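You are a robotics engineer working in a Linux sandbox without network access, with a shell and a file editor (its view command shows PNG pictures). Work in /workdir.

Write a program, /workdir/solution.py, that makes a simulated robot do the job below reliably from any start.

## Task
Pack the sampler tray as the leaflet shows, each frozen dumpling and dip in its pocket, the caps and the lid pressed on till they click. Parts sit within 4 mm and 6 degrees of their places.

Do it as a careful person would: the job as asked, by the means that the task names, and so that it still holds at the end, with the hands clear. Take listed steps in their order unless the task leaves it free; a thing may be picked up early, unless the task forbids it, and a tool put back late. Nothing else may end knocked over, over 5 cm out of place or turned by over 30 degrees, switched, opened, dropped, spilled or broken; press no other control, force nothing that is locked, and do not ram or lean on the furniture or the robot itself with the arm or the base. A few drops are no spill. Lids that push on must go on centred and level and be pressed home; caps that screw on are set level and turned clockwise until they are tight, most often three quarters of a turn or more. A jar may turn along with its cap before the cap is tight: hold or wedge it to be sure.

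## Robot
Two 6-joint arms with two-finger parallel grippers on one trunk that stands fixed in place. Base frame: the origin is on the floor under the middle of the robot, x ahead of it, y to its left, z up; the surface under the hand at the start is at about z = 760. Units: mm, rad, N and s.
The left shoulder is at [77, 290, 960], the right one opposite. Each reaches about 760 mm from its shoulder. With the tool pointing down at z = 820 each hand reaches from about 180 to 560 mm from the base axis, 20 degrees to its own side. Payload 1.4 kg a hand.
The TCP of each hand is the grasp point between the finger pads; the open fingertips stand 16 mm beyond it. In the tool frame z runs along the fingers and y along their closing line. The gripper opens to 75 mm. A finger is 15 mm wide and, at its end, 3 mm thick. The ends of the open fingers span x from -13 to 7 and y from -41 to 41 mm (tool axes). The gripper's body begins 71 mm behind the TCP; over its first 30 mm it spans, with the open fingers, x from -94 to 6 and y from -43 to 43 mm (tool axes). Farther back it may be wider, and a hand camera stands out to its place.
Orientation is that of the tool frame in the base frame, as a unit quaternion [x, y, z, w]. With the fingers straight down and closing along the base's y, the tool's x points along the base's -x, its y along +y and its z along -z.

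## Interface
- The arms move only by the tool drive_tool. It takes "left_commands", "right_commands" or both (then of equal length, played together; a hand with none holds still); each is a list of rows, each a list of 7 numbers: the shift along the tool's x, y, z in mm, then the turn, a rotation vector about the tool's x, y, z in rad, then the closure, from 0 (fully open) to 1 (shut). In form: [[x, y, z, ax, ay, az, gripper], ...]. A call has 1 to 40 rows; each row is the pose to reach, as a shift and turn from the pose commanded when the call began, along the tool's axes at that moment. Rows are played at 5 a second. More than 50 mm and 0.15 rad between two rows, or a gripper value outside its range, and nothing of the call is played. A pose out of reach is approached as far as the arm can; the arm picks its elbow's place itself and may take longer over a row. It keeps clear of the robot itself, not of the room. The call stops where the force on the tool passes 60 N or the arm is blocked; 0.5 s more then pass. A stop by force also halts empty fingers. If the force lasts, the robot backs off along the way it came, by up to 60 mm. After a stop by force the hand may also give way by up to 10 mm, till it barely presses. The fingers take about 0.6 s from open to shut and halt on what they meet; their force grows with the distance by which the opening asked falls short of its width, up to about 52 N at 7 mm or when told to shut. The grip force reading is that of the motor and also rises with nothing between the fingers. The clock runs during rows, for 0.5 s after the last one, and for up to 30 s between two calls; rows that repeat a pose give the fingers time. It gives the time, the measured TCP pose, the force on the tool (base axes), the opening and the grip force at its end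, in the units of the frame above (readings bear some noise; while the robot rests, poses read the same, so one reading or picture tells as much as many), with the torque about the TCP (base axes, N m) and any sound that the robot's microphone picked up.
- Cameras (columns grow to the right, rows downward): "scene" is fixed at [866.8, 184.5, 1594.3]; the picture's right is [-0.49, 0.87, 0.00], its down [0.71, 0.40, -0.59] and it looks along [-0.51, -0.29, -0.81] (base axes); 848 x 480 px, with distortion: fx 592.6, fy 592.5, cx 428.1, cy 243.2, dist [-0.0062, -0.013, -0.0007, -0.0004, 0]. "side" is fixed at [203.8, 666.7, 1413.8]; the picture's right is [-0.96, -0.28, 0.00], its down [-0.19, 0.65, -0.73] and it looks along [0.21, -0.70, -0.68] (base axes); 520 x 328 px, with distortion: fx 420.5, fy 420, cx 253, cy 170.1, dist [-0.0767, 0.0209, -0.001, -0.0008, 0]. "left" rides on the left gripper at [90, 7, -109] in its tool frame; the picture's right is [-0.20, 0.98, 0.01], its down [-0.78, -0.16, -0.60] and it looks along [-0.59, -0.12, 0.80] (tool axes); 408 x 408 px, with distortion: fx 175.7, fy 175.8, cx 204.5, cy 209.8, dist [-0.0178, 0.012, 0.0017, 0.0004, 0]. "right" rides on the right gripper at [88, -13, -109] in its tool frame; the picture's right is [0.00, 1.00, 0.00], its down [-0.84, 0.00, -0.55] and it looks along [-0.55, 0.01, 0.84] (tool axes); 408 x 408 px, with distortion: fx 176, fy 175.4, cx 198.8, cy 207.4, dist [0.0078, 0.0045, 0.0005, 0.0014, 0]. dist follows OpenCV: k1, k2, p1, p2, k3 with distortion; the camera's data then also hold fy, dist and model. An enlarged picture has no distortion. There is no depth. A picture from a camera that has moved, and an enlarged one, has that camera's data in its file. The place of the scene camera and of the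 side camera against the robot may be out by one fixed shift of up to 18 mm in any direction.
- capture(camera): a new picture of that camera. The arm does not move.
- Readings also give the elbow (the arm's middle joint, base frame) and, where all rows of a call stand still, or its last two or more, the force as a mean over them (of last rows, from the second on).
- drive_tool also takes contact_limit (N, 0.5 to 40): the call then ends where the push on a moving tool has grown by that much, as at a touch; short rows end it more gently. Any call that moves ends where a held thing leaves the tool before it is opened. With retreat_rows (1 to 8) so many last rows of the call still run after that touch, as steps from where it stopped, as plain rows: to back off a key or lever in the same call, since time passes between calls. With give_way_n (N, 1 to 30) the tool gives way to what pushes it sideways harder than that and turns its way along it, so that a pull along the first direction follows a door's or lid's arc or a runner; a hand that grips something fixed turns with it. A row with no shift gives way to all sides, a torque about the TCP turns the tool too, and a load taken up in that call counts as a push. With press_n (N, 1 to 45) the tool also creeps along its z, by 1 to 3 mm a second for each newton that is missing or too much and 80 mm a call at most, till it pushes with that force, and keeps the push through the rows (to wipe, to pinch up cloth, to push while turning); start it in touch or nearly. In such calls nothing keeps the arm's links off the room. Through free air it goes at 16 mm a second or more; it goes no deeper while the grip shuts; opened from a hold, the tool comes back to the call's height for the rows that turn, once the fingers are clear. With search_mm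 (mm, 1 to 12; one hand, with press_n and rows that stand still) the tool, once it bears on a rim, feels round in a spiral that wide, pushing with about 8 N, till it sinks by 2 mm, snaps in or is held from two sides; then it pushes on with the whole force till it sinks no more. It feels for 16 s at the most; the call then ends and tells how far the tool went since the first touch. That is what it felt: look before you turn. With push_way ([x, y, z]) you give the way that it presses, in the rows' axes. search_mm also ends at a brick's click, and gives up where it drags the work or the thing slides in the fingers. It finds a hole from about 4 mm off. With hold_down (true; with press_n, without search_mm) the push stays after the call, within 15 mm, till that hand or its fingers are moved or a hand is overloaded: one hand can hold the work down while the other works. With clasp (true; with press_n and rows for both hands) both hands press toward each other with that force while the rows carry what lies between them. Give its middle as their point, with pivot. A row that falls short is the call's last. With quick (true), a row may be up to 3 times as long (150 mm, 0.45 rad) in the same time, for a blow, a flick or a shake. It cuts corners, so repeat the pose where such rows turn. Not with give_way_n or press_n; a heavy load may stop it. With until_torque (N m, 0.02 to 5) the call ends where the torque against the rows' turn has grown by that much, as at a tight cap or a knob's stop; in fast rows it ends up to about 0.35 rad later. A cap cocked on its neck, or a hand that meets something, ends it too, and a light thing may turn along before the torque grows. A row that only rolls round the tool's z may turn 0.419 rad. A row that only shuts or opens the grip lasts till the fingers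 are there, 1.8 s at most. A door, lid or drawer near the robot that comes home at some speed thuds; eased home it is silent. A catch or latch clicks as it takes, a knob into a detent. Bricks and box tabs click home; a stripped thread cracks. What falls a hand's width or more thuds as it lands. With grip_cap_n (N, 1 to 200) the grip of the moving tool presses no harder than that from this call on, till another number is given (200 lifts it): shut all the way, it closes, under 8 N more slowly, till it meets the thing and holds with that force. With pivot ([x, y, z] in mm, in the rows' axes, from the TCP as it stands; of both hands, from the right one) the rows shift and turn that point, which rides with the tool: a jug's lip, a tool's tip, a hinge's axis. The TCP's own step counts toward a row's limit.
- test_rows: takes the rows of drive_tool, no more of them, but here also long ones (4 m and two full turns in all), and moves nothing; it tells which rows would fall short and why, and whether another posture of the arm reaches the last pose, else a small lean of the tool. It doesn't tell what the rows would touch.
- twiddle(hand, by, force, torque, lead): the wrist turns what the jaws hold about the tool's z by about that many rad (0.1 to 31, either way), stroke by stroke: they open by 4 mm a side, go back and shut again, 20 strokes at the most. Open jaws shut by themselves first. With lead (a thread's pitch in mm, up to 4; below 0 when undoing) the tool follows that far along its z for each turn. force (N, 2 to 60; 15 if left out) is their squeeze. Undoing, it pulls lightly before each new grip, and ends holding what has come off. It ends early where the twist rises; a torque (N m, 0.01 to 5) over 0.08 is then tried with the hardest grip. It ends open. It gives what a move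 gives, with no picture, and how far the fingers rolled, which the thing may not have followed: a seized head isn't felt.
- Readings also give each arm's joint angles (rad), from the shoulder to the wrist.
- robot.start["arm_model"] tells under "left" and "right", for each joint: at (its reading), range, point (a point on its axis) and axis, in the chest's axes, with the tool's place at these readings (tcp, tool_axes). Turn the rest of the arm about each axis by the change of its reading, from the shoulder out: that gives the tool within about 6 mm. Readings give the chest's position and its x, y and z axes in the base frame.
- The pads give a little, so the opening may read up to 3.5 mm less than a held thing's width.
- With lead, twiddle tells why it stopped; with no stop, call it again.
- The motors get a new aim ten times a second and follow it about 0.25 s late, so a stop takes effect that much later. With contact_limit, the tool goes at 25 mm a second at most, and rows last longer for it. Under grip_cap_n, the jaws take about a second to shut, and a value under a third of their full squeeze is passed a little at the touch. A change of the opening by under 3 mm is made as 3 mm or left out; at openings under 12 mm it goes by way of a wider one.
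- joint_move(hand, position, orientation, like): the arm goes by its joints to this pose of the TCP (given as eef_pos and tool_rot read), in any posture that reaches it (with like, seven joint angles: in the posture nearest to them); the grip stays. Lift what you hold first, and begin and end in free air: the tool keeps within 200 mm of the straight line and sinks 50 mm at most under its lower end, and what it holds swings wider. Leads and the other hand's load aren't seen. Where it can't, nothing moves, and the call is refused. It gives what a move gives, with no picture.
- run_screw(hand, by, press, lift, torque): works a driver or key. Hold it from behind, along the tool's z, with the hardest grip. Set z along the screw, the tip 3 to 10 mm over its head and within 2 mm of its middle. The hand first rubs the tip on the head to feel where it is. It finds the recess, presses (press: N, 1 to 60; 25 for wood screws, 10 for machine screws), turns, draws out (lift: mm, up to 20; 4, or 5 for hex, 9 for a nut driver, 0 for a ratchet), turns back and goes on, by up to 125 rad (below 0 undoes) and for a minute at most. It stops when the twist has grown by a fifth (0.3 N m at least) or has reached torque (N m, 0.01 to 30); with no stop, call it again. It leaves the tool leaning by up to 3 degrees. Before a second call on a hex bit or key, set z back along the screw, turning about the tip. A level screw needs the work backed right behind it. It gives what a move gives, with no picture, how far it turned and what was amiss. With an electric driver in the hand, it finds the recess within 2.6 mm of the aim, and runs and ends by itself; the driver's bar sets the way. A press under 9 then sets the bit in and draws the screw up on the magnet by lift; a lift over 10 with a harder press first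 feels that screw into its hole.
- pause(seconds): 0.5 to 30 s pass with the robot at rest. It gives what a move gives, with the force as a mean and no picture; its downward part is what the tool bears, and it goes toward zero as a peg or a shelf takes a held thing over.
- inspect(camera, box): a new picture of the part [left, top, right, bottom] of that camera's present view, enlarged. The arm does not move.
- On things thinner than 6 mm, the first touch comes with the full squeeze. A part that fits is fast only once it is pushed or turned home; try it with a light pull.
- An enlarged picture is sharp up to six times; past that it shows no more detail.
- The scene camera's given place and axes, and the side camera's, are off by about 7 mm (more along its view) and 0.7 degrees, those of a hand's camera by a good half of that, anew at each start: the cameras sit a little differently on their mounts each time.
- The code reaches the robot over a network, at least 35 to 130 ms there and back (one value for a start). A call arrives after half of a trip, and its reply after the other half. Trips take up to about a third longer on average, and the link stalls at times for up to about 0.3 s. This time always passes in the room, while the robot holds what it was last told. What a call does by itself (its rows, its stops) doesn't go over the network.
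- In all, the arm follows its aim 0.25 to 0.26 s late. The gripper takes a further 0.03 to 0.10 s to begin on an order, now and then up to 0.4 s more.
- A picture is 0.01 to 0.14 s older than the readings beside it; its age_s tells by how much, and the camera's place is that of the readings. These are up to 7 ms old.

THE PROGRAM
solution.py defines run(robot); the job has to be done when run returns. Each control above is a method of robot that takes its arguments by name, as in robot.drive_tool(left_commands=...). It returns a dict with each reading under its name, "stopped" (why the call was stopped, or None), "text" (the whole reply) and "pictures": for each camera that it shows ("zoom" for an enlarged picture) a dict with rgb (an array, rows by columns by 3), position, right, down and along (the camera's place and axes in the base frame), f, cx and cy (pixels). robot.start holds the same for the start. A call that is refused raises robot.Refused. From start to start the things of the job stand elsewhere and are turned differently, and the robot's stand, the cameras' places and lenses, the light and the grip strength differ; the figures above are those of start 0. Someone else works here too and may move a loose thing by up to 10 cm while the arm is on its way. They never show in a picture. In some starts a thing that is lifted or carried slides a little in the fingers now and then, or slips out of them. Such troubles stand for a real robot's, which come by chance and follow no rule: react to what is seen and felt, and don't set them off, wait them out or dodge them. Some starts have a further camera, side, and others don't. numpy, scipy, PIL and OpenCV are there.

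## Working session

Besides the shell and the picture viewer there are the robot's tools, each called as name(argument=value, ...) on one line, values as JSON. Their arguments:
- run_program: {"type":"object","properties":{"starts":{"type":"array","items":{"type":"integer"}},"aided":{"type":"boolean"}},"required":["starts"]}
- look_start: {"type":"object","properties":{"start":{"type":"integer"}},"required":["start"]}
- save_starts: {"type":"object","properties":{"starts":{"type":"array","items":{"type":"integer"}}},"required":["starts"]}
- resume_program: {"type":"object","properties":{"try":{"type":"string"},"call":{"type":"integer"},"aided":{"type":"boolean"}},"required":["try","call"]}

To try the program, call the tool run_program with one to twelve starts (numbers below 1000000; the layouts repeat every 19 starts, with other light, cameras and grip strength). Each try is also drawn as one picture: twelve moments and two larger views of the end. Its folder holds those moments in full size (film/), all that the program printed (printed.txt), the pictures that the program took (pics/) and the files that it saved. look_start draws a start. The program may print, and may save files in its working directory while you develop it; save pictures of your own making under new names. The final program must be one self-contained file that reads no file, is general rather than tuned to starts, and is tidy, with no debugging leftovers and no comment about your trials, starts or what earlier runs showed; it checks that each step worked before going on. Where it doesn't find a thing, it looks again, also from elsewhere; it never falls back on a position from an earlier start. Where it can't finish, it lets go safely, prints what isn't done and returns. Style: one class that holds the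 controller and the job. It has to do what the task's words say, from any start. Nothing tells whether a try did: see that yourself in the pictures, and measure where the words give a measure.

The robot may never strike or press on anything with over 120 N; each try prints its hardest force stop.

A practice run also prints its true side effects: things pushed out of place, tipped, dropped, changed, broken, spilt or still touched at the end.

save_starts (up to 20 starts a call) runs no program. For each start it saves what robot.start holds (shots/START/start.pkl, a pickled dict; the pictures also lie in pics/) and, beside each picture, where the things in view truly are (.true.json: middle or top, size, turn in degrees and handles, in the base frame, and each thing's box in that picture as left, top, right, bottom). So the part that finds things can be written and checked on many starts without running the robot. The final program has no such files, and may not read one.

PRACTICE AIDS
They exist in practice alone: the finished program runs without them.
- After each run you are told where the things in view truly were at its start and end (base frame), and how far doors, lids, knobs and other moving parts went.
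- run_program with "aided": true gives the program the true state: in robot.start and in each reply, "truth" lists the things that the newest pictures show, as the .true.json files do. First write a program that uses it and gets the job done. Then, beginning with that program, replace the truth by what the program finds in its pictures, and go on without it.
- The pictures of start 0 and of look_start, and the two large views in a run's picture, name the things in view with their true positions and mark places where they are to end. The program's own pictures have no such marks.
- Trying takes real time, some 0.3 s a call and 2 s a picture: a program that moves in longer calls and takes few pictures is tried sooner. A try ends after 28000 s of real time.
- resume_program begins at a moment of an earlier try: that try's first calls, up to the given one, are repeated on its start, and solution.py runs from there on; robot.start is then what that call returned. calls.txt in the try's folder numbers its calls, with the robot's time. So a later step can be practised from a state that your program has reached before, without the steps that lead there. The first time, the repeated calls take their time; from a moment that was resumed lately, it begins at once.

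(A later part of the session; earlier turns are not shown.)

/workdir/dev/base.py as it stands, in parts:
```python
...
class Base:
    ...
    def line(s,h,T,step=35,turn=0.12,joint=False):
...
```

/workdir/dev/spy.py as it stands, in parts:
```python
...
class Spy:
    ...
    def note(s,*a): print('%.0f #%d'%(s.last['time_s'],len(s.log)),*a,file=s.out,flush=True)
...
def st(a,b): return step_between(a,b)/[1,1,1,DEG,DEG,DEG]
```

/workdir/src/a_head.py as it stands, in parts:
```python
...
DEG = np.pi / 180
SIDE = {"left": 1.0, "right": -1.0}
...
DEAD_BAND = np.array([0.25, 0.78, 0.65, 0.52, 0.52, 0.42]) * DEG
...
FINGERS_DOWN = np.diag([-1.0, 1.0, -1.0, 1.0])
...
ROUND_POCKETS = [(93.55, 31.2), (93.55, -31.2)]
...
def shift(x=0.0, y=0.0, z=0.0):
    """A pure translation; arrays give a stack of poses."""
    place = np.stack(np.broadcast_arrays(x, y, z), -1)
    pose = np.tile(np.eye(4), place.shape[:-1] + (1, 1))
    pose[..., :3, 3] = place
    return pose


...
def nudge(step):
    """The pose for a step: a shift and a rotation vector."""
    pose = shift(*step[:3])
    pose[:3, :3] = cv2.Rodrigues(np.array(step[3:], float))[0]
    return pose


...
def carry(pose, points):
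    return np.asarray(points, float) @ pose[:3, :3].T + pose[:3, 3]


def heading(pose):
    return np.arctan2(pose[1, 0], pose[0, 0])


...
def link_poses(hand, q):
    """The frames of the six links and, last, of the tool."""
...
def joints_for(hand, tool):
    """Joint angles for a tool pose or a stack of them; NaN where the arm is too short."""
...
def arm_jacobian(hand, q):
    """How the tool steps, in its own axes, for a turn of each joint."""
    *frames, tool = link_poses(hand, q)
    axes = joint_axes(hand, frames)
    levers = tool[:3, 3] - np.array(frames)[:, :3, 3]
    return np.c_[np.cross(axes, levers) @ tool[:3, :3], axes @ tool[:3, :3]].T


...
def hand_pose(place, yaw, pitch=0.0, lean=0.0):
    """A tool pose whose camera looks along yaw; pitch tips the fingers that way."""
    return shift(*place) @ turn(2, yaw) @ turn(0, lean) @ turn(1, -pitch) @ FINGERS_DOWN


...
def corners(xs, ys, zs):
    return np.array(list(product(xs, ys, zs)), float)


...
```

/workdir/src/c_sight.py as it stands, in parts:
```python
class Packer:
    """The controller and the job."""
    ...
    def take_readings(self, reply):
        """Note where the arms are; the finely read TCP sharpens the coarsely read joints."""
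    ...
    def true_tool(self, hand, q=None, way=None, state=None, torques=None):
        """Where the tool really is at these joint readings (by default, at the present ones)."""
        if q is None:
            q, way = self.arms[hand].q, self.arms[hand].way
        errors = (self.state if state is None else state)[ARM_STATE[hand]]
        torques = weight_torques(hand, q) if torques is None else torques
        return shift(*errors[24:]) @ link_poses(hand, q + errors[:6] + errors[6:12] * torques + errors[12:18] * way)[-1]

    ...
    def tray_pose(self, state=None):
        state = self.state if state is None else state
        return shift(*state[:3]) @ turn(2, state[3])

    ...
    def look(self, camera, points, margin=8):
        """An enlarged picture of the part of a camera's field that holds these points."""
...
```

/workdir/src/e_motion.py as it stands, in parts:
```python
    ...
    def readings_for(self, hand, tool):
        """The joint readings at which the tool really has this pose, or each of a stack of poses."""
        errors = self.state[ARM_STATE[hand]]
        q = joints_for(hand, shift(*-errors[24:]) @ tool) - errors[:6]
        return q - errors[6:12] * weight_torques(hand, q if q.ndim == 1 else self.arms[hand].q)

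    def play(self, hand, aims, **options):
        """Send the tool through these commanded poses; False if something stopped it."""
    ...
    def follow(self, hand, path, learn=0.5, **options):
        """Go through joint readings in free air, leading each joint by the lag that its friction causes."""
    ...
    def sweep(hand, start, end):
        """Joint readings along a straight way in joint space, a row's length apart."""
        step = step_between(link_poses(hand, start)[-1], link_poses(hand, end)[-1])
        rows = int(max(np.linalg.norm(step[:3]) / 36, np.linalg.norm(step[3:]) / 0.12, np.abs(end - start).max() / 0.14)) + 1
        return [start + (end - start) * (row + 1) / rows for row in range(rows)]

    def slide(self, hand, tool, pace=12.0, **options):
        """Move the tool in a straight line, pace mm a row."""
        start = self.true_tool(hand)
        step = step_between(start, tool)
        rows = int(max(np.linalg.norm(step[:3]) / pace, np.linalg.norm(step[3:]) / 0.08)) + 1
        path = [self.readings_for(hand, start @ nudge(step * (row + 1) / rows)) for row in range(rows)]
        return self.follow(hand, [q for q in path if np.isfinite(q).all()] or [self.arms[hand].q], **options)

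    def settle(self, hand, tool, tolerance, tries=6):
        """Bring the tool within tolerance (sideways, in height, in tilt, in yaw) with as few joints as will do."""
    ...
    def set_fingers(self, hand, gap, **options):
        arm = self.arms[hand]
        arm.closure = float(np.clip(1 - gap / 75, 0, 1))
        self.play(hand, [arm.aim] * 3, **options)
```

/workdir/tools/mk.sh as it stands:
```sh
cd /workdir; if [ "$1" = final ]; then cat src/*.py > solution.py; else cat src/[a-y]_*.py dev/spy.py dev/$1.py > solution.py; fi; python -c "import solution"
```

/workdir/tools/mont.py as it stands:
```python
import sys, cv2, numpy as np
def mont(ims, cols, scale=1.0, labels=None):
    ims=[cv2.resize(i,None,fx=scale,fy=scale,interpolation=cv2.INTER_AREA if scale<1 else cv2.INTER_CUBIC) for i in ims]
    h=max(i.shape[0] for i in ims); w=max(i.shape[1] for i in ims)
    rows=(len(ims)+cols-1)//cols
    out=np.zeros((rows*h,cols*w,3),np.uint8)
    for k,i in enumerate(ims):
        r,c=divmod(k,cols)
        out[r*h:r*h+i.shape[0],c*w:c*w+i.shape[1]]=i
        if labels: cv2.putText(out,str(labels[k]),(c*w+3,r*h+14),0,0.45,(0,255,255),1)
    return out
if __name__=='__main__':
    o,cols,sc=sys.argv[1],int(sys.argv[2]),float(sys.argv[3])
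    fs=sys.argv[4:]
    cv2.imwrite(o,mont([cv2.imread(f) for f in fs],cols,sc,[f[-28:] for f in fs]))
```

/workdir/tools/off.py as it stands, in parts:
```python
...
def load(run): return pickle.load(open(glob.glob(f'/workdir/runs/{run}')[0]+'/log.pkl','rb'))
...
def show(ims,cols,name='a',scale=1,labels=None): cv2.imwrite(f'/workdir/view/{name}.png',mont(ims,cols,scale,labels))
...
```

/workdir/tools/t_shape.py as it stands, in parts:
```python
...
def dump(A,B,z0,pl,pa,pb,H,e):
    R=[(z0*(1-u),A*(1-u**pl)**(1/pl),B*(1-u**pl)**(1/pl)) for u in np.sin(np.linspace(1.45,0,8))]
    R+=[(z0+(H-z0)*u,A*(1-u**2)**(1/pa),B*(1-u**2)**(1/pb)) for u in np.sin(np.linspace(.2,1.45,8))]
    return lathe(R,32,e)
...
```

View /workdir/view/a.png

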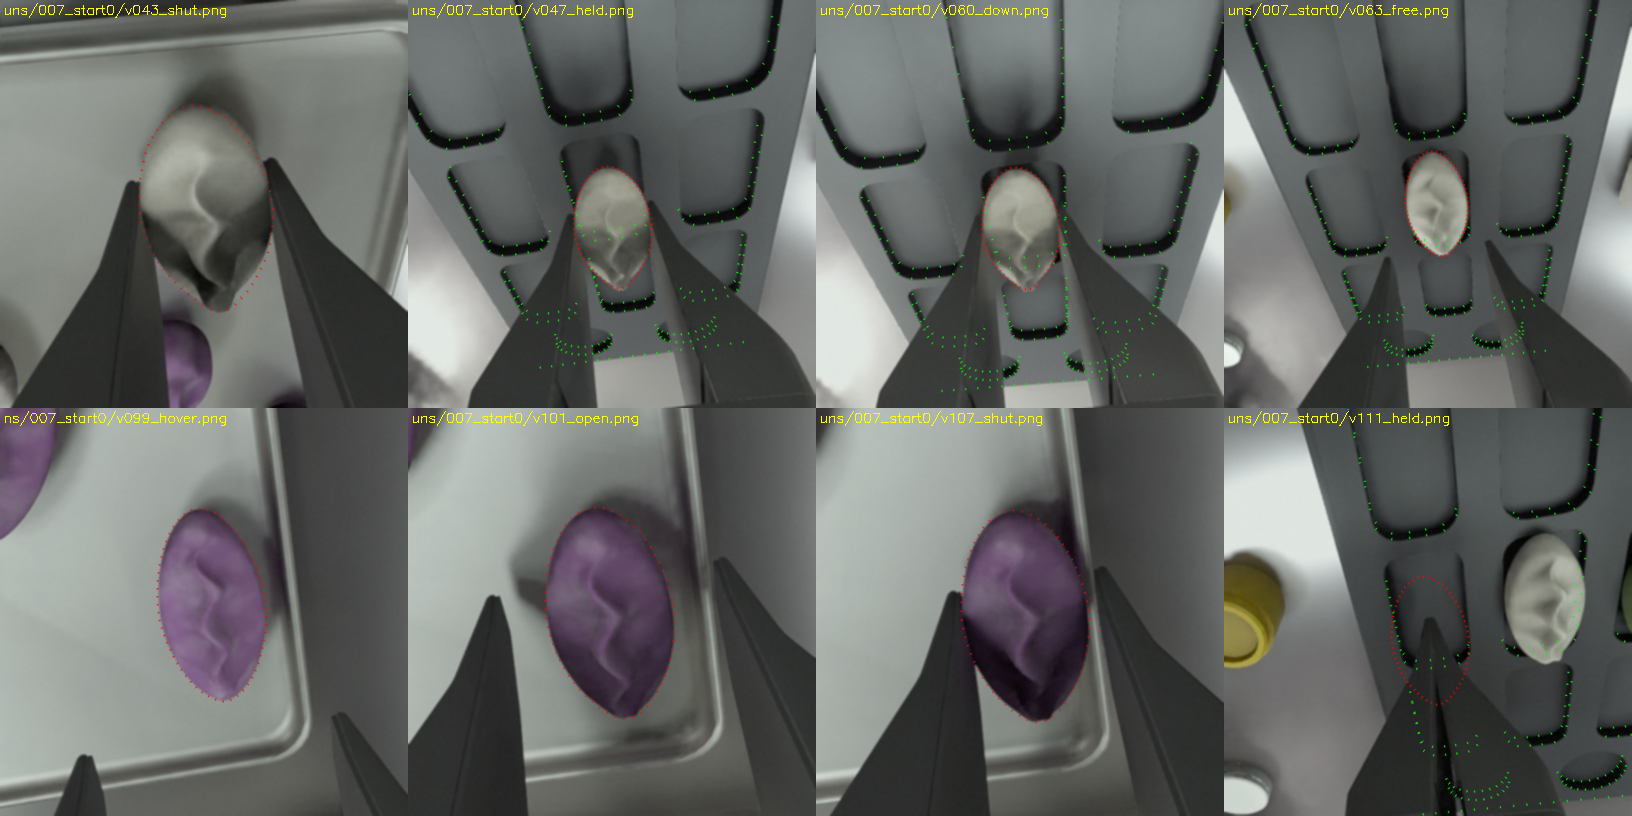

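```bash
cd /workdir/tools && cat > t_joint.py <<'EOF'
from off import *
ims=[]
for run in sys.argv[1:]:
  L=load(run);P=Packer(SimpleNamespace(start=L['start']));D={h:[] for h in SIDE}
  for e in L['log']:
    if e['kind']!='move': continue
    for h in SIDE:
        if h+'_commands' not in e['kw']: continue
        a=P.arms[h];q0=a.q;a0=joints_for(h,a.aim);rows=e['kw'][h+'_commands'];a.aim=a.aim@nudge(rows[-1][:6]);P.take_readings(e['r'])
        if abs(e['r'][h+'_wrist_force'][2])<2.5: D[h].append((len(rows),(joints_for(h,a.aim)-q0)/DEG,(a.q-q0)/DEG,(a0-q0)/DEG))
  for h in SIDE:
    for j in range(6):
        im=np.zeros((270,270,3),np.uint8);f=lambda x,y:(int(135+x*80),int(135-y*110))
        for g in np.arange(-1.5,1.6,.5): c=(50,50,50) if g else (120,120,120);cv2.line(im,f(g,-2),f(g,2),c);cv2.line(im,f(-2,g),f(2,g),c)
        for n,x,y,l in D[h]:
            if abs(y[j])>1: cv2.circle(im,f(x[j]-y[j],np.sign(y[j])*(1+.2*np.random.rand())),1,(255,150,0),-1)
            else: cv2.circle(im,f(x[j],y[j]),1,(0,255,255) if n==2 else (0,0,255),-1)
        ims.append(im)
show(ims,6)
EOF
python t_joint.py 007_start0 007_start17
```

```text
(no output)
```

View /workdir/view/a.png

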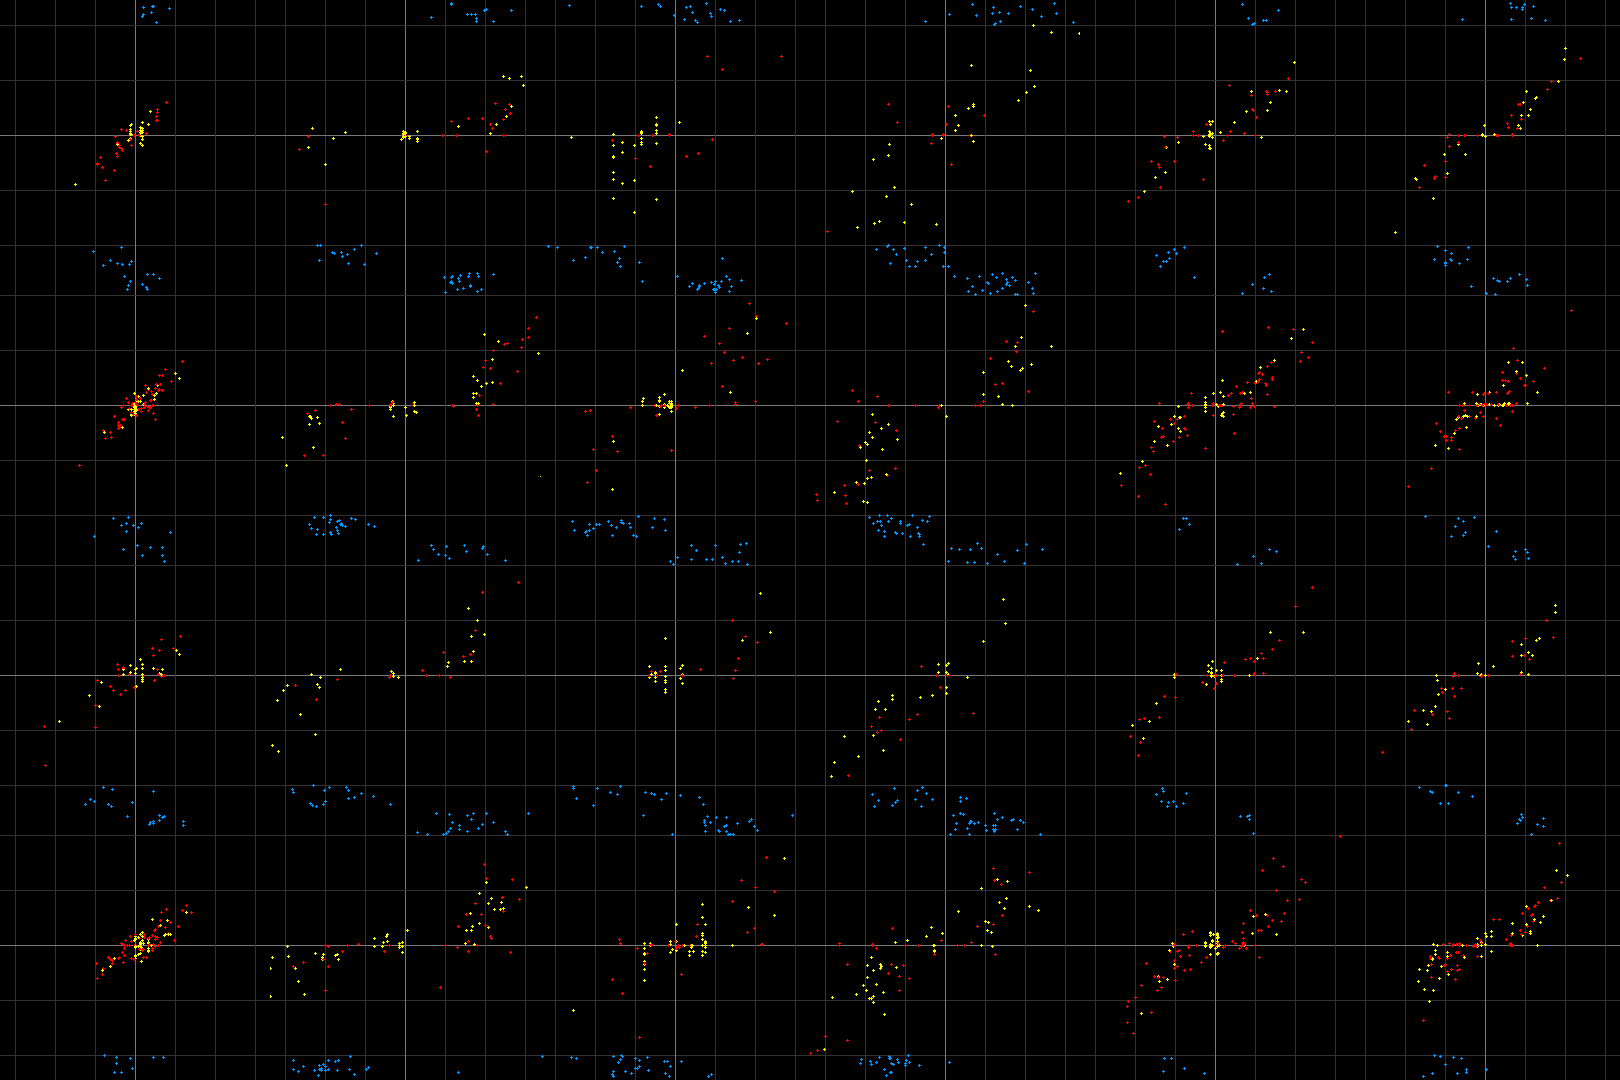

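```bash
cat > /workdir/dev/x2.py <<'EOF'
def run(robot):
    S=Spy(robot);P=S.P=Packer(S);note=S.note;rng=np.random.default_rng(1);h='right';arm=P.arms[h];D=[]
    def go(h,T): P.follow(h,P.sweep(h,P.arms[h].q,P.readings_for(h,T)))
    def rec(k): D.append((k,P.reply['time_s'],joints_for(h,arm.aim),arm.q.copy()))
    go('left',hand_pose((230,450,1000),0.1,.25));go(h,hand_pose((400,-100,860),-.3,.1));q0=joints_for(h,arm.aim)
    F=lambda d:link_poses(h,q0+np.array(d)*DEG*np.array([1,1,-1,1,1,1]))[-1]
    for d in np.r_[np.arange(0,2.5,.1),np.arange(2.5,-2.5,-.1),np.arange(-2.5,1,.1)]: P.play(h,[F(d)]);rec('ramp')
    for d in(3,0,-.5,-1,-1.5,1,1.5,2,-1,-3,0):
        P.play(h,[F(d)]);rec('step')
        for i in range(4): P.take_readings(S.pause(seconds=.5));rec('step')
    pickle.dump(D,open('d.pkl','wb'))
EOF
sh /workdir/tools/mk.sh x2
```

```text
(no output)
```

run_program(starts=[0,17], aided=true)

```text
start 0: the program ran to its end; ended at 146 s after 167 calls; force stops 0; side effects: none; picture: runs/008_start0/film.png
truly, at the start (base frame, mm): black sampler tray middle [424.0, -68.0, 766.0], turned -91.0 degrees; frozen white dumpling middle [309.0, 284.0, 779.0], turned -177.0 degrees; frozen white dumpling middle [381.0, 213.0, 779.0], turned 171.0 degrees; frozen white dumpling middle [326.0, 187.0, 779.0], turned -72.0 degrees; frozen green dumpling middle [460.0, 202.0, 779.0], turned 166.0 degrees; frozen green dumpling middle [366.0, 151.0, 779.0], turned 94.0 degrees; frozen green dumpling middle [320.0, 122.0, 779.0], turned 70.0 degrees; frozen purple dumpling middle [434.0, 308.0, 779.0], turned -1.0 degrees; frozen purple dumpling middle [381.0, 266.0, 779.0], turned 149.0 degrees; frozen purple dumpling middle [447.0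, 140.0, 779.0], turned 145.0 degrees; red dip pot middle [247.0, 62.0, 774.0], turned -147.0 degrees; yellow dip pot middle [307.0, -27.0, 774.0], turned -32.0 degrees; white pot cap middle [246.0, -51.0, 765.0], turned -85.0 degrees; white pot cap middle [251.0, -149.0, 765.0], turned -86.0 degrees; clear sampler lid middle [375.0, -466.0, 791.0], turned -90.0 degrees; frozen dumpling tray middle [381.0, 213.0, 766.0], turned -90.0 degrees
truly, at the end (base frame, mm): black sampler tray middle [424.0, -68.0, 766.0], turned -91.0 degrees; frozen white dumpling middle [309.0, 284.0, 779.0], turned -177.0 degrees; frozen white dumpling middle [381.0, 213.0, 779.0], turned 171.0 degrees; frozen white dumpling middle [326.0, 187.0, 779.0], turned -72.0 degrees; frozen green dumpling middle [460.0, 202.0, 779.0], turned 166.0 degrees; frozen green dumpling middle [366.0, 151.0, 779.0], turned 94.0 degrees; frozen green dumpling middle [320.0, 122.0, 779.0], turned 70.0 degrees; frozen purple dumpling middle [434.0, 308.0, 779.0], turned -1.0 degrees; frozen purple dumpling middle [381.0, 266.0, 779.0], turned 149.0 degrees; frozen purple dumpling middle [447.0, 140.0, 779.0], turned 145.0 degrees; red dip pot middle [247.0, 62.0, 774.0], turned -147.0 degrees; yellow dip pot middle [307.0, -27.0, 774.0], turned -32.0 degrees; white pot cap middle [246.0, -51.0, 765.0], turned -85.0 degrees; white pot cap middle [251.0, -149.0, 765.0], turned -86.0 degrees; clear sampler lid middle [375.0, -466.0, 791.0], turned -90.0 degrees; dumpling middle [640.0, -163.0, 772.0]

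start 17: the program ran to its end; ended at 150 s after 167 calls; force stops 0; side effects: none; picture: runs/008_start17/film.png
truly, at the start (base frame, mm): black sampler tray middle [395.0, -38.0, 769.0], turned -77.0 degrees; frozen white dumpling middle [349.0, 260.0, 782.0], turned 175.0 degrees; frozen white dumpling middle [288.0, 239.0, 782.0], turned 74.0 degrees; frozen white dumpling middle [389.0, 350.0, 782.0], turned -62.0 degrees; frozen green dumpling middle [335.0, 337.0, 782.0], turned -8.0 degrees; frozen green dumpling middle [266.0, 319.0, 782.0], turned 137.0 degrees; frozen green dumpling middle [361.0, 187.0, 782.0], turned -138.0 degrees; frozen purple dumpling middle [292.0, 167.0, 782.0], turned 88.0 degrees; frozen purple dumpling middle [404.0, 245.0, 782.0], turned -112.0 degrees; frozen purple dumpling middle [416.0, 167.0, 782.0], turned -59.0 degrees; red dip pot middle [280.0, -143.0, 776.0], turned -96.0 degrees; yellow dip pot middle [252.0, 40.0, 776.0], turned 154.0 degrees; white pot cap middle [263.0, -16.0, 768.0], turned 131.0 degrees; white pot cap middle [315.0, -243.0, 768.0], turned 78.0 degrees; clear sampler lid middle [514.0, -342.0, 794.0], turned -147.0 degrees; frozen dumpling tray middle [346.0, 247.0, 768.0], turned -82.0 degrees
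truly, at the end (base frame, mm): black sampler tray middle [395.0, -38.0, 769.0], turned -77.0 degrees; frozen white dumpling middle [349.0, 260.0, 782.0], turned 175.0 degrees; frozen white dumpling middle [288.0, 239.0, 782.0], turned 74.0 degrees; frozen white dumpling middle [389.0, 350.0, 782.0], turned -62.0 degrees; frozen green dumpling middle [335.0, 337.0, 782.0], turned -8.0 degrees; frozen green dumpling middle [266.0, 319.0, 782.0], turned 137.0 degrees; frozen green dumpling middle [361.0, 187.0, 782.0], turned -138.0 degrees; frozen purple dumpling middle [292.0, 167.0, 782.0], turned 88.0 degrees; frozen purple dumpling middle [404.0, 245.0, 782.0], turned -112.0 degrees; frozen purple dumpling middle [416.0, 167.0, 782.0], turned -59.0 degrees; red dip pot middle [280.0, -143.0, 776.0], turned -96.0 degrees; yellow dip pot middle [252.0, 40.0, 776.0], turned 154.0 degrees; white pot cap middle [263.0, -16.0, 768.0], turned 131.0 degrees; white pot cap middle [315.0, -243.0, 768.0], turned 78.0 degrees; clear sampler lid middle [514.0, -342.0, 794.0], turned -147.0 degrees; dumpling middle [665.0, -64.0, 774.0]
```

```bash
cd /workdir/tools && cat > t_ramp.py <<'EOF'
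from off import *
ims=[]
for j in range(6):
  for run in sys.argv[1:]:
    D=pickle.load(open(f'/workdir/runs/{run}/d.pkl','rb'));im=np.zeros((260,860,3),np.uint8);z=D[0][2][j]
    for g in range(-3,4): cv2.line(im,(0,130+40*g),(860,130+40*g),(50,50,50))
    for i,(k,t,a,q) in enumerate(D):
        cv2.circle(im,(10+5*i,int(130-40*(a[j]-z)/DEG)),1,(0,0,255),-1);cv2.circle(im,(10+5*i,int(130-40*(q[j]-z)/DEG)),1,(0,255,255),-1)
    ims.append(im)
show(ims,2)
EOF
python t_ramp.py 008_start0 008_start17
```

```text
(no output)
```

View /workdir/view/a.png

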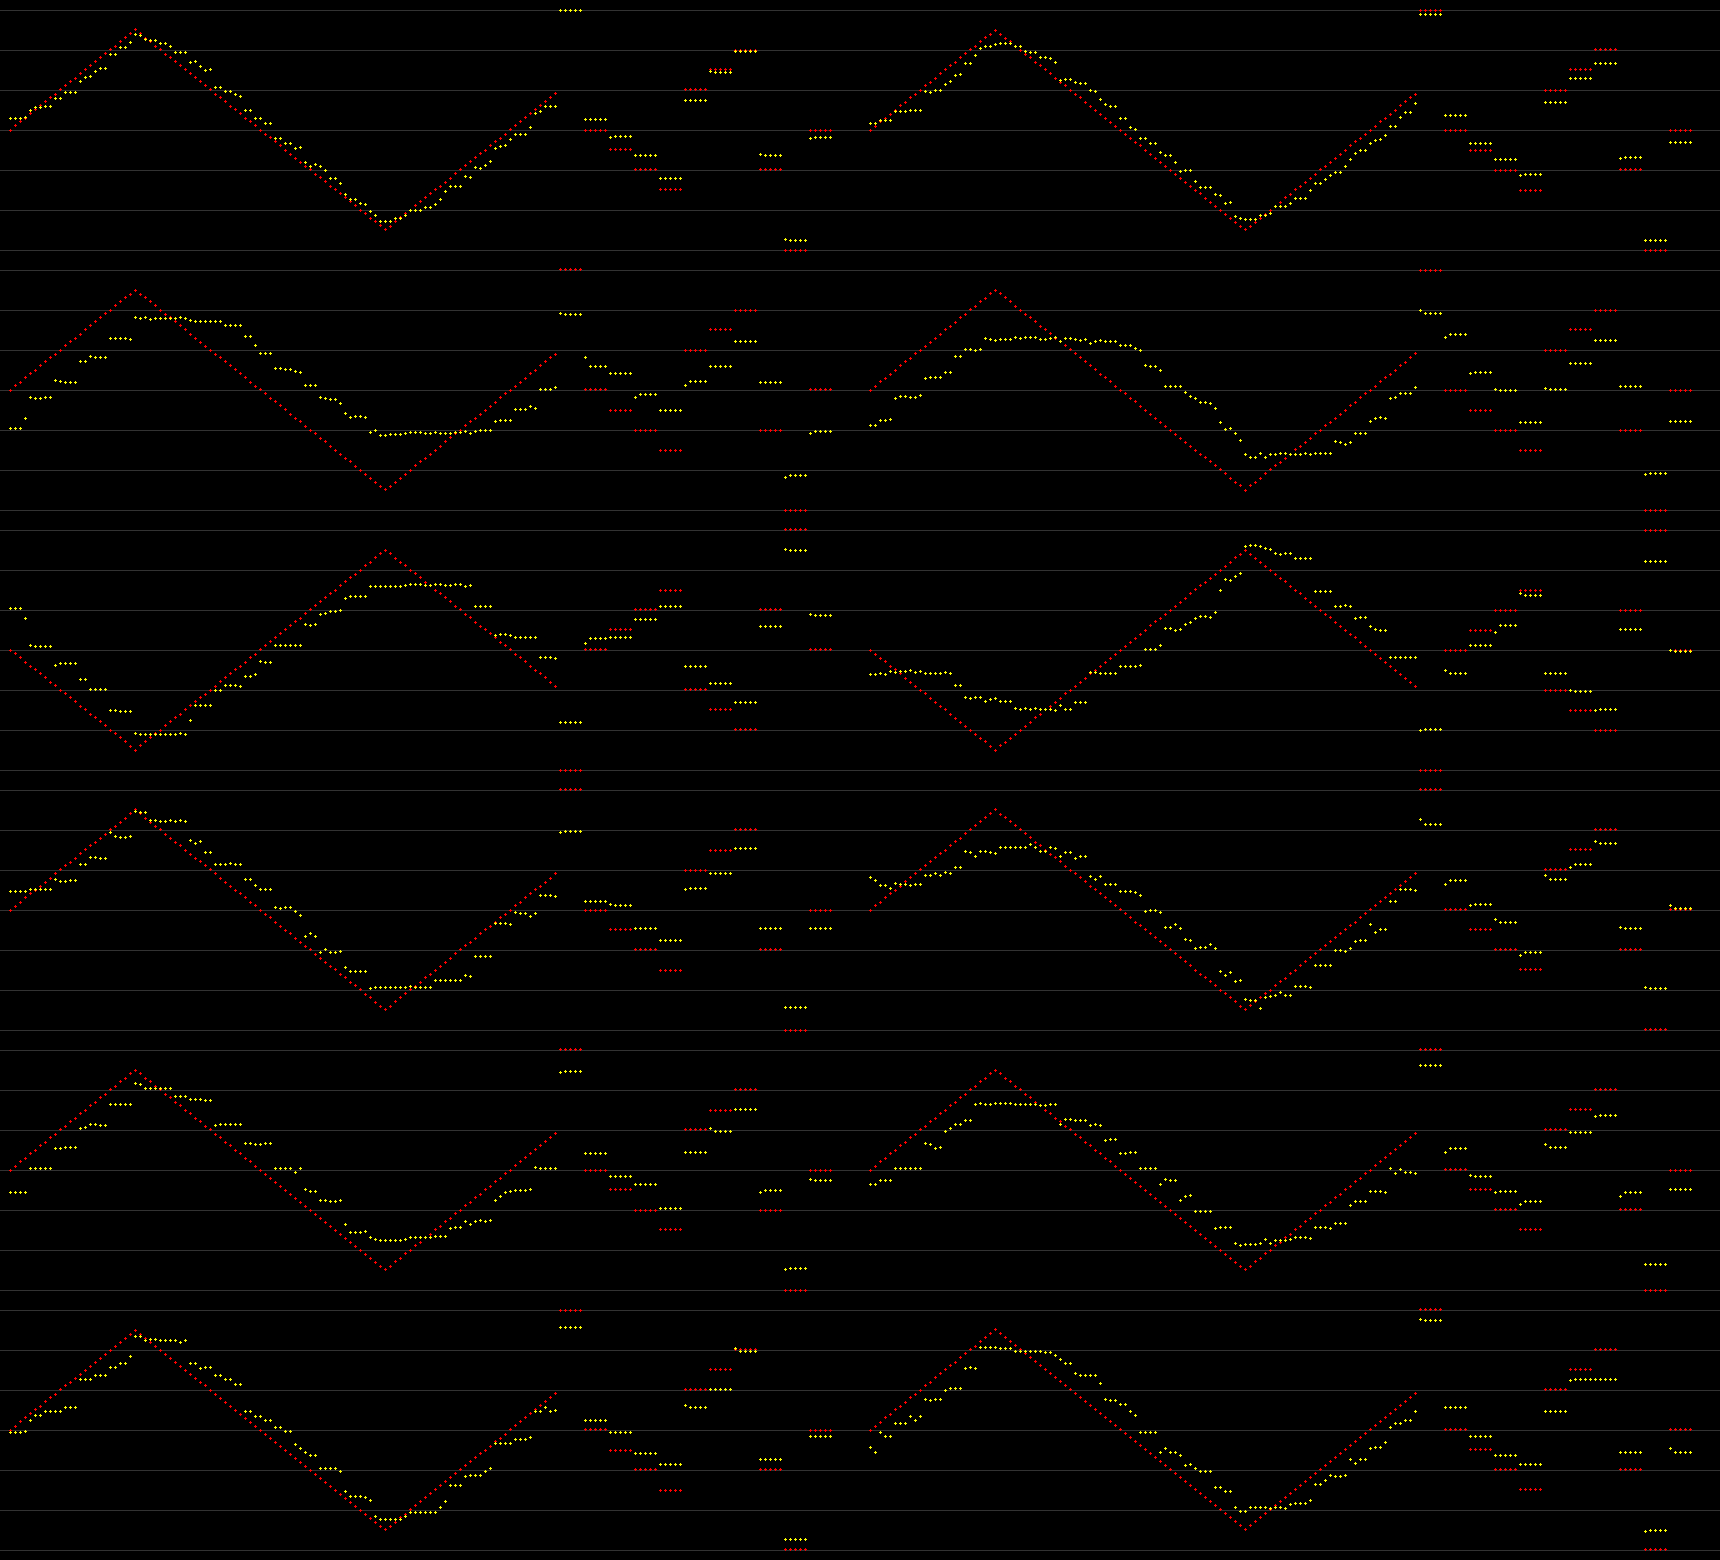

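```bash
cat > /workdir/dev/x2.py <<'EOF'
def run(robot):
    S=Spy(robot);P=S.P=Packer(S);note=S.note;rng=np.random.default_rng(1);h='right';arm=P.arms[h];D={}
    def go(h,T): P.follow(h,P.sweep(h,P.arms[h].q,P.readings_for(h,T)),.1)
    err=lambda T:P.true_tool(h)[:3,3]-T[:3,3]
    go('left',hand_pose((230,450,1000),0.1,.25))
    for i in range(6):
        T=hand_pose((rng.uniform(300,470),rng.uniform(-300,-100),840),rng.uniform(-1,1.5),rng.uniform(0,.3));go(h,shift(z=30)@T)
        P.slide(h,T,learn=.1)
        for name,zs,gain in(('rep',(8,8,4,0),0),('ilc',(8,8,4,0),.7),('ilc3',(3,0),.7),('ilcslow',(6,6,4,2,1,0),.7),('still',(0,),.7)):
            b=np.zeros(3);o=[]
            for k in range(5):
                if name=='still': P.follow(h,[P.readings_for(h,shift(*b)@T)],0)
                else: P.follow(h,[P.readings_for(h,shift(*b)@shift(z=z)@T) for z in zs],0)
                o.append(err(T));b-=gain*o[-1]
            D.setdefault(name,[]).append(o)
        for name,amp in(('ring',(1.5,-1.2,.9,-.6,.3,0)),('ring2',(1.3,-1.3,1.1,-1.1,.9,-.9,.7,-.7,0))):
            b=np.zeros(3);o=[]
            for k in range(4):
                q=P.readings_for(h,shift(*b)@T);P.play(h,[link_poses(h,q+a*DEAD_BAND)[-1] for a in amp]);o.append(err(T));b-=.8*o[-1]
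            D.setdefault(name,[]).append(o)
    for k,v in D.items():
        v=np.array(v);print(k,'xy',np.sqrt((v[...,:2]**2).sum(2).mean(0)),'z',np.sqrt((v[...,2]**2).mean(0)),'sd',np.sqrt(v[:,1:].var(1,ddof=1).mean(0)))
EOF
sh /workdir/tools/mk.sh x2
```

```text
(no output)
```

run_program(starts=[17], aided=true)

```text
start 17: the program ran to its end; ended at 348 s after 211 calls; force stops 0; side effects: none; picture: runs/009_start17/film.png
truly, at the start (base frame, mm): black sampler tray middle [395.0, -38.0, 769.0], turned -77.0 degrees; frozen white dumpling middle [349.0, 260.0, 782.0], turned 175.0 degrees; frozen white dumpling middle [288.0, 239.0, 782.0], turned 74.0 degrees; frozen white dumpling middle [389.0, 350.0, 782.0], turned -62.0 degrees; frozen green dumpling middle [335.0, 337.0, 782.0], turned -8.0 degrees; frozen green dumpling middle [266.0, 319.0, 782.0], turned 137.0 degrees; frozen green dumpling middle [361.0, 187.0, 782.0], turned -138.0 degrees; frozen purple dumpling middle [292.0, 167.0, 782.0], turned 88.0 degrees; frozen purple dumpling middle [404.0, 245.0, 782.0], turned -112.0 degrees; frozen purple dumpling middle [416.0, 167.0, 782.0], turned -59.0 degrees; red dip pot middle [280.0, -143.0, 776.0], turned -96.0 degrees; yellow dip pot middle [252.0, 40.0, 776.0], turned 154.0 degrees; white pot cap middle [263.0, -16.0, 768.0], turned 131.0 degrees; white pot cap middle [315.0, -243.0, 768.0], turned 78.0 degrees; clear sampler lid middle [514.0, -342.0, 794.0], turned -147.0 degrees; frozen dumpling tray middle [346.0, 247.0, 768.0], turned -82.0 degrees
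truly, at the end (base frame, mm): black sampler tray middle [395.0, -38.0, 769.0], turned -77.0 degrees; frozen white dumpling middle [349.0, 260.0, 782.0], turned 175.0 degrees; frozen white dumpling middle [288.0, 239.0, 782.0], turned 74.0 degrees; frozen white dumpling middle [389.0, 350.0, 782.0], turned -62.0 degrees; frozen green dumpling middle [335.0, 337.0, 782.0], turned -8.0 degrees; frozen green dumpling middle [266.0, 319.0, 782.0], turned 137.0 degrees; frozen green dumpling middle [361.0, 187.0, 782.0], turned -138.0 degrees; frozen purple dumpling middle [292.0, 167.0, 782.0], turned 88.0 degrees; frozen purple dumpling middle [404.0, 245.0, 782.0], turned -112.0 degrees; frozen purple dumpling middle [416.0, 167.0, 782.0], turned -59.0 degrees; red dip pot middle [280.0, -143.0, 776.0], turned -96.0 degrees; yellow dip pot middle [252.0, 40.0, 776.0], turned 154.0 degrees; white pot cap middle [263.0, -16.0, 768.0], turned 131.0 degrees; white pot cap middle [315.0, -243.0, 768.0], turned 78.0 degrees; clear sampler lid middle [514.0, -342.0, 794.0], turned -147.0 degrees; dumpling middle [712.0, -195.0, 775.0]
rep xy [1.38 1.46 1.66 1.26 1.87] z [0.95 0.83 0.39 0.59 0.64] sd [0.91 1.32 0.62]
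ilc xy [2.06 1.95 1.74 1.97 1.48] z [1.01 1.04 1.26 0.71 0.55] sd [1.13 1.67 0.96]
ilc3 xy [2.13 1.87 1.61 2.18 1.94] z [1.98 1.08 1.   1.21 0.76] sd [1.33 1.66 1.09]
ilcslow xy [2.09 2.07 1.29 1.61 1.64] z [1.22 0.62 0.4  0.95 1.24] sd [0.81 1.7  0.98]
still xy [1.98 1.48 1.05 1.15 1.61] z [1.43 1.2  0.79 0.66 0.54] sd [1.09 0.97 0.92]
ring xy [1.75 1.28 1.59 1.49] z [1.29 0.95 1.39 1.1 ] sd [1.47 0.66 1.31]
ring2 xy [1.49 1.09 1.29 1.7 ] z [1.12 0.56 0.72 1.16] sd [1.4  0.87 0.87]
```

```bash
cat >> /workdir/dev/spy.py <<'EOF'
def resumed(robot,run,call,cls=None):
    L=pickle.load(open(f'/workdir/runs/{run}/log.pkl','rb'));S=Spy(robot);S.start=L['start'];P=S.P=(cls or Packer)(S)
    for e in L['log'][:call]:
        if e['kind']=='pic': P.state=e['state'];continue
        for h in SIDE:
            if h+'_commands' in e['kw']: a=P.arms[h];r=e['kw'][h+'_commands'][-1];a.aim=a.aim@nudge(r[:6]);a.closure=r[6]
        P.take_readings(e['r'])
    return S,P,L
EOF
cat > /workdir/dev/x3.py <<'EOF'
def run(robot):
    S,P,L=resumed(robot,'007_start17',239);h='right';arm=P.arms[h];k=P.scale
    def say(n): print(n,'%.1f'%P.reply['time_s'],P.true_tool(h)[:3,3]-T[:3,3],st(T,P.true_tool(h))[3:],P.reply[h+'_wrist_force'],P.reply.get('heard'),P.reply['stopped'],[l for l in P.reply['text'].split('\n') if not l.startswith(('time_s','chest','left','right'))])
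    def truth(): P.look('scene',carry(P.tray_pose(),corners((50,130),(-70,70),[0])));print([(t['name'][-3:],t['centre'],t['tilt'],t['foot_top_z']) for t in S.truth if 'pot' in t['name'] or 'black' in t['name']])
    P.set_fingers(h,0,grip_cap_n=20);R=P.true_tool(h);yaw=heading(R@FINGERS_DOWN)
    for i,p in enumerate(ROUND_POCKETS[::-1]):
        T=hand_pose(carry(P.tray_pose(),np.r_[p,25.5]*k),yaw)@shift(z=-16)
        P.slide(h,shift(z=25)@T);P.slide(h,shift(z=4)@T);P.settle(h,shift(z=4)@T,(1,1.5,2*DEG,3*DEG));say('over');truth()
        if i==0:
            P.slide(h,shift(z=-3)@T,learn=0);say('touch')
            for f in(15,22,30,38,45):
                P.play(h,[arm.aim]*10,press_n=f);say('press%d'%f)
                P.take_readings(S.pause(seconds=.5));say('pause');truth()
                P.play(h,[arm.aim]);say('zero row')
            P.play(h,[arm.aim@shift(z=-20)]*2);say('up20');P.play(h,[arm.aim@shift(z=-20)]*2);say('up40')
        else:
            for z in(-3,-30,-45,-60,-75,-90):
                P.play(h,[link_poses(h,P.readings_for(h,shift(z=z+d)@T))[-1] for d in(8,0,0)] if z<-5 else [link_poses(h,P.readings_for(h,shift(z=z)@T))[-1]]);say('z%d'%z)
            P.play(h,[link_poses(h,P.readings_for(h,shift(z=z)@T))[-1] for z in(-60,-30,0,20,40)]);say('up');truth()
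EOF
sh /workdir/tools/mk.sh x3
```

```text
(no output)
```

resume_program(try="007_start17", call=239, aided=true)

```text
start 17: the program ran to its end; ended at 355 s after 48 calls; force stops 0; side effects: none; picture: runs/010_start17/film.png
truly, at the start (base frame, mm): black sampler tray middle [395.0, -38.0, 769.0], turned -77.0 degrees; frozen white dumpling middle [349.0, 260.0, 782.0], turned 175.0 degrees; frozen white dumpling middle [288.0, 239.0, 782.0], turned 74.0 degrees; frozen white dumpling middle [389.0, 350.0, 782.0], turned -62.0 degrees; frozen green dumpling middle [335.0, 337.0, 782.0], turned -8.0 degrees; frozen green dumpling middle [266.0, 319.0, 782.0], turned 137.0 degrees; frozen green dumpling middle [361.0, 187.0, 782.0], turned -138.0 degrees; frozen purple dumpling middle [292.0, 167.0, 782.0], turned 88.0 degrees; frozen purple dumpling middle [404.0, 245.0, 782.0], turned -112.0 degrees; frozen purple dumpling middle [416.0, 167.0, 782.0], turned -59.0 degrees; red dip pot middle [280.0, -143.0, 776.0], turned -96.0 degrees; yellow dip pot middle [252.0, 40.0, 776.0], turned 154.0 degrees; white pot cap middle [263.0, -16.0, 768.0], turned 131.0 degrees; white pot cap middle [315.0, -243.0, 768.0], turned 78.0 degrees; clear sampler lid middle [514.0, -342.0, 794.0], turned -147.0 degrees; frozen dumpling tray middle [346.0, 247.0, 768.0], turned -82.0 degrees
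truly, at the end (base frame, mm): black sampler tray middle [402.0, -37.0, 769.0], turned -76.0 degrees; frozen white dumpling middle [322.0, 274.0, 782.0], turned 165.0 degrees; frozen white dumpling middle [288.0, 239.0, 782.0], turned 74.0 degrees; frozen white dumpling middle [389.0, 350.0, 782.0], turned -62.0 degrees; frozen green dumpling middle [438.0, -4.0, 783.0], turned -76.0 degrees; frozen green dumpling middle [266.0, 319.0, 782.0], turned 137.0 degrees; frozen green dumpling middle [361.0, 187.0, 782.0], turned -138.0 degrees; frozen purple dumpling middle [353.0, -28.0, 783.0], turned 104.0 degrees; frozen purple dumpling middle [404.0, 245.0, 782.0], turned -112.0 degrees; frozen purple dumpling middle [416.0, 167.0, 782.0], turned -59.0 degrees; red dip pot middle [396.0, -135.0, 781.0], turned -126.0 degrees; yellow dip pot middle [457.0, -120.0, 781.0], turned 125.0 degrees; white pot cap middle [457.0, -120.0, 796.0], turned 104.0 degrees; white pot cap middle [396.0, -135.0, 794.0], turned 73.0 degrees; clear sampler lid middle [514.0, -342.0, 794.0], turned -147.0 degrees; dumpling middle [665.0, -64.0, 774.0]
] [-3.6, -2.5, 35.0] None None []
press45 331.1 [ -3.04   2.14 -13.55] [ 0.32  1.55 -0.09] [-2.8, -2.3, 43.2] None None []
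pause 332.2 [ -3.11   2.2  -13.56] [ 0.31  1.55 -0.1 ] [-3.2, -2.7, 43.3] None None []
[('ray', [395.0, -38.0, 769.0], 0, [763.0, 774.0]), ('pot', [386.0, -135.0, 781.0], 0, [767.0, 795.0]), ('pot', [446.0, -123.0, 781.0], 0, [768.0, 795.0]), ('cap', [446.0, -123.0, 796.0], 0, [790.0, 801.0]), ('cap', [386.0, -135.0, 794.0], 0, [789.0, 799.0])]
zero row 333.1 [ -3.11   2.2  -13.56] [ 0.31  1.55 -0.1 ] [-3.6, -3.2, 43.3] None None []
up20 334.1 [ -3.39   1.78 -12.67] [ 0.41  1.61 -0.14] [-1.2, -1.1, 34.9] None None []
up40 335.1 [-2.49  2.18 -8.11] [ 0.35  0.82 -0.15] [0.4, 0.5, 27.7] None None []
over 345.1 [-49.48 -11.74  -5.82] [-1.35 10.94  0.58] [-6.1, -1.4, 23.6] None None []
[('ray', [395.0, -38.0, 769.0], 0, [763.0, 774.0]), ('pot', [388.0, -135.0, 783.0], 11, [765.0, 801.0]), ('pot', [446.0, -123.0, 781.0], 0, [768.0, 795.0]), ('cap', [446.0, -123.0, 796.0], 0, [790.0, 801.0]), ('cap', [391.0, -135.0, 796.0], 11, [787.0, 806.0])]
z-3 346.0 [-52.86 -11.14  -7.79] [-1.88 13.07  0.66] [-6.5, -3.1, 33.4] None None []
z-30 347.2 [-54.63 -12.   -13.62] [-1.82 14.23  0.69] [-6.0, -1.7, 40.5] None None []
z-45 348.5 [-72.63 -18.7    3.59] [-2.12 19.54  0.88] [0.5, -0.1, -0.1] None stopped in row 3 (right hand): the arm was blocked (hand on something outside); the commanded pose is now the measured one ['stops so far: 1', 'stopped in row 3 (right hand): the arm was blocked (hand on something outside); the commanded pose is now the measured one']
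z-60 350.1 [-56.15 -12.43  -7.49] [-2.04 13.98  0.5 ] [-7.2, -2.6, 26.6] None None ['stops so far: 1']
z-75 351.3 [-55.59 -12.15  -7.48] [-2.04 14.04  0.5 ] [-10.0, -2.9, 29.6] None None ['stops so far: 1']
z-90 352.7 [-73.91 -18.41   6.25] [-2.44 19.87  0.84] [0.6, 0.7, -0.4] None stopped in row 3 (right hand): the arm was blocked (hand on something outside); the commanded pose is now the measured one ['stops so far: 2', 'stopped in row 3 (right hand): the arm was blocked (hand on something outside); the commanded pose is now the measured one']
up 354.7 [ 2.87  6.34 22.67] [-0.35 -2.16  0.13] [1.6, 1.4, -0.2] None None ['stops so far: 2']
[('ray', [402.0, -37.0, 769.0], 0, [763.0, 774.0]), ('pot', [396.0, -135.0, 781.0], 0, [768.0, 795.0]), ('pot', [457.0, -120.0, 781.0], 0, [768.0, 795.0]), ('cap', [457.0, -120.0, 796.0], 0, [790.0, 801.0]), ('cap', [396.0, -135.0, 794.0], 0, [789.0, 800.0])]
```

```bash
cd /workdir && head -20 runs/010_start17/printed.txt | sed "s/('ray'.*('cap'/cap/" | cut -c1-220
```

```text
over 308.9 [-0.31 -0.14  3.38] [-0.36 -0.13  0.13] [0.8, -0.7, -1.1] None None []
[cap, [386.0, -137.0, 796.0], 0, [790.0, 801.0])]
touch 310.1 [0.06 0.48 0.69] [-0.24 -0.28  0.11] [0.7, 0.0, 0.8] None None []
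press15 312.7 [-0.29  1.39 -3.23] [-0.23 -0.19 -0.  ] [0.6, -0.1, 15.4] None None []
pause 313.7 [-0.29  1.39 -3.23] [-0.23 -0.19 -0.  ] [-0.2, -0.1, 13.2] None None []
[cap, [386.0, -137.0, 795.0], 0, [790.0, 800.0])]
zero row 314.7 [-0.29  1.39 -3.23] [-0.23 -0.19 -0.  ] [0.6, -0.7, 13.3] None None []
press22 317.3 [-0.36  1.61 -5.51] [-0.23 -0.12 -0.03] [-0.2, -0.5, 21.4] snap None ['heard: snap']
pause 318.4 [-0.36  1.61 -5.51] [-0.23 -0.12 -0.03] [-0.8, -1.5, 21.1] None None []
[cap, [386.0, -137.0, 794.0], 0, [789.0, 799.0])]
zero row 319.3 [-0.36  1.63 -5.51] [-0.24 -0.12 -0.03] [-0.2, -1.1, 23.0] None None []
press30 321.9 [-0.33  2.34 -7.  ] [-0.01 -0.11 -0.12] [-3.3, -3.2, 29.8] None None []
pause 322.9 [-0.33  2.34 -7.  ] [-0.01 -0.11 -0.12] [-2.5, -1.8, 29.9] None None []
[cap, [386.0, -136.0, 794.0], 0, [789.0, 799.0])]
zero row 323.9 [-0.4   2.4  -7.01] [-0.01 -0.11 -0.13] [-2.9, -1.3, 29.1] None None []
press38 326.5 [ -1.67   1.85 -11.32] [ 0.04  0.56 -0.05] [-3.3, -2.6, 36.6] None None []
pause 327.6 [ -1.66   1.92 -11.32] [ 0.03  0.55 -0.06] [-3.7, -2.1, 36.4] None None []
[cap, [386.0, -136.0, 794.0], 0, [789.0, 799.0])]
zero row 328.5 [ -1.66   1.92 -11.32] [ 0.03  0.55 -0.06] [-3.6, -2.5, 35.0] None None []
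press45 331.1 [ -3.04   2.14 -13.55] [ 0.32  1.55 -0.09] [-2.8, -2.3, 43.2] None None []
```

```bash
cat > /workdir/dev/x3.py <<'EOF'
def run(robot):
    S,P,L=resumed(robot,'007_start17',239);h='right';arm=P.arms[h];k=P.scale;K=np.array([80,80,80,10,10,10.]);note=S.note
    def say(n):
        R=link_poses(h,arm.q)[-1][:3,:3];W=np.r_[np.array(P.reply[h+'_wrist_force'])@R/1000,np.array(P.reply[h+'_ft_torque'])@R]
        note(n,(P.true_tool(h)[:3,3]-T[:3,3]).round(1),st(T,P.true_tool(h))[3:].round(1),P.reply[h+'_wrist_force'],'tau',W@arm_jacobian(h,arm.q),'K*lag',K*(joints_for(h,arm.aim)-arm.q))
    def truth(): P.look('scene',carry(P.tray_pose(),corners((50,130),(-70,70),[0])));note([(t['name'][-3:],t['centre'],t['tilt'],t['foot_top_z']) for t in S.truth if 'cap' in t['name'] or 'black' in t['name']])
    P.set_fingers(h,0,grip_cap_n=20);R=P.true_tool(h);yaw=heading(R@FINGERS_DOWN)
    for p,pitch,dy in((ROUND_POCKETS[1],.2,0),(ROUND_POCKETS[0],.5,0),(ROUND_POCKETS[1],0,1.2)):
        T=hand_pose(carry(P.tray_pose(),np.r_[p,25.5]*k),yaw+dy,pitch)@shift(z=-16)
        P.slide(h,shift(z=25)@T);P.slide(h,shift(z=5)@T);P.settle(h,shift(z=5)@T,(1,1.5,2*DEG,3*DEG));say('over');truth()
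        P.slide(h,shift(z=-2)@T,learn=0);say('touch');q0=arm.q.copy()
        aim=lambda f:link_poses(h,P.readings_for(h,shift(z=-.25*f)@T)+(np.r_[np.array([0,0,-f])@T[:3,:3]/1000,0,0,0]@arm_jacobian(h,q0))/K)[-1]
        for f in(8,16,24,32,40):
            if not P.play(h,[aim(f-4),aim(f),aim(f)]): break
            say('f%d'%f)
        truth()
        P.play(h,[aim(g) for g in np.linspace(f,0,6)[1:]]);say('rel');P.slide(h,shift(z=25)@T,learn=0);say('up');truth()
EOF
sh /workdir/tools/mk.sh x3
```

```text
(no output)
```

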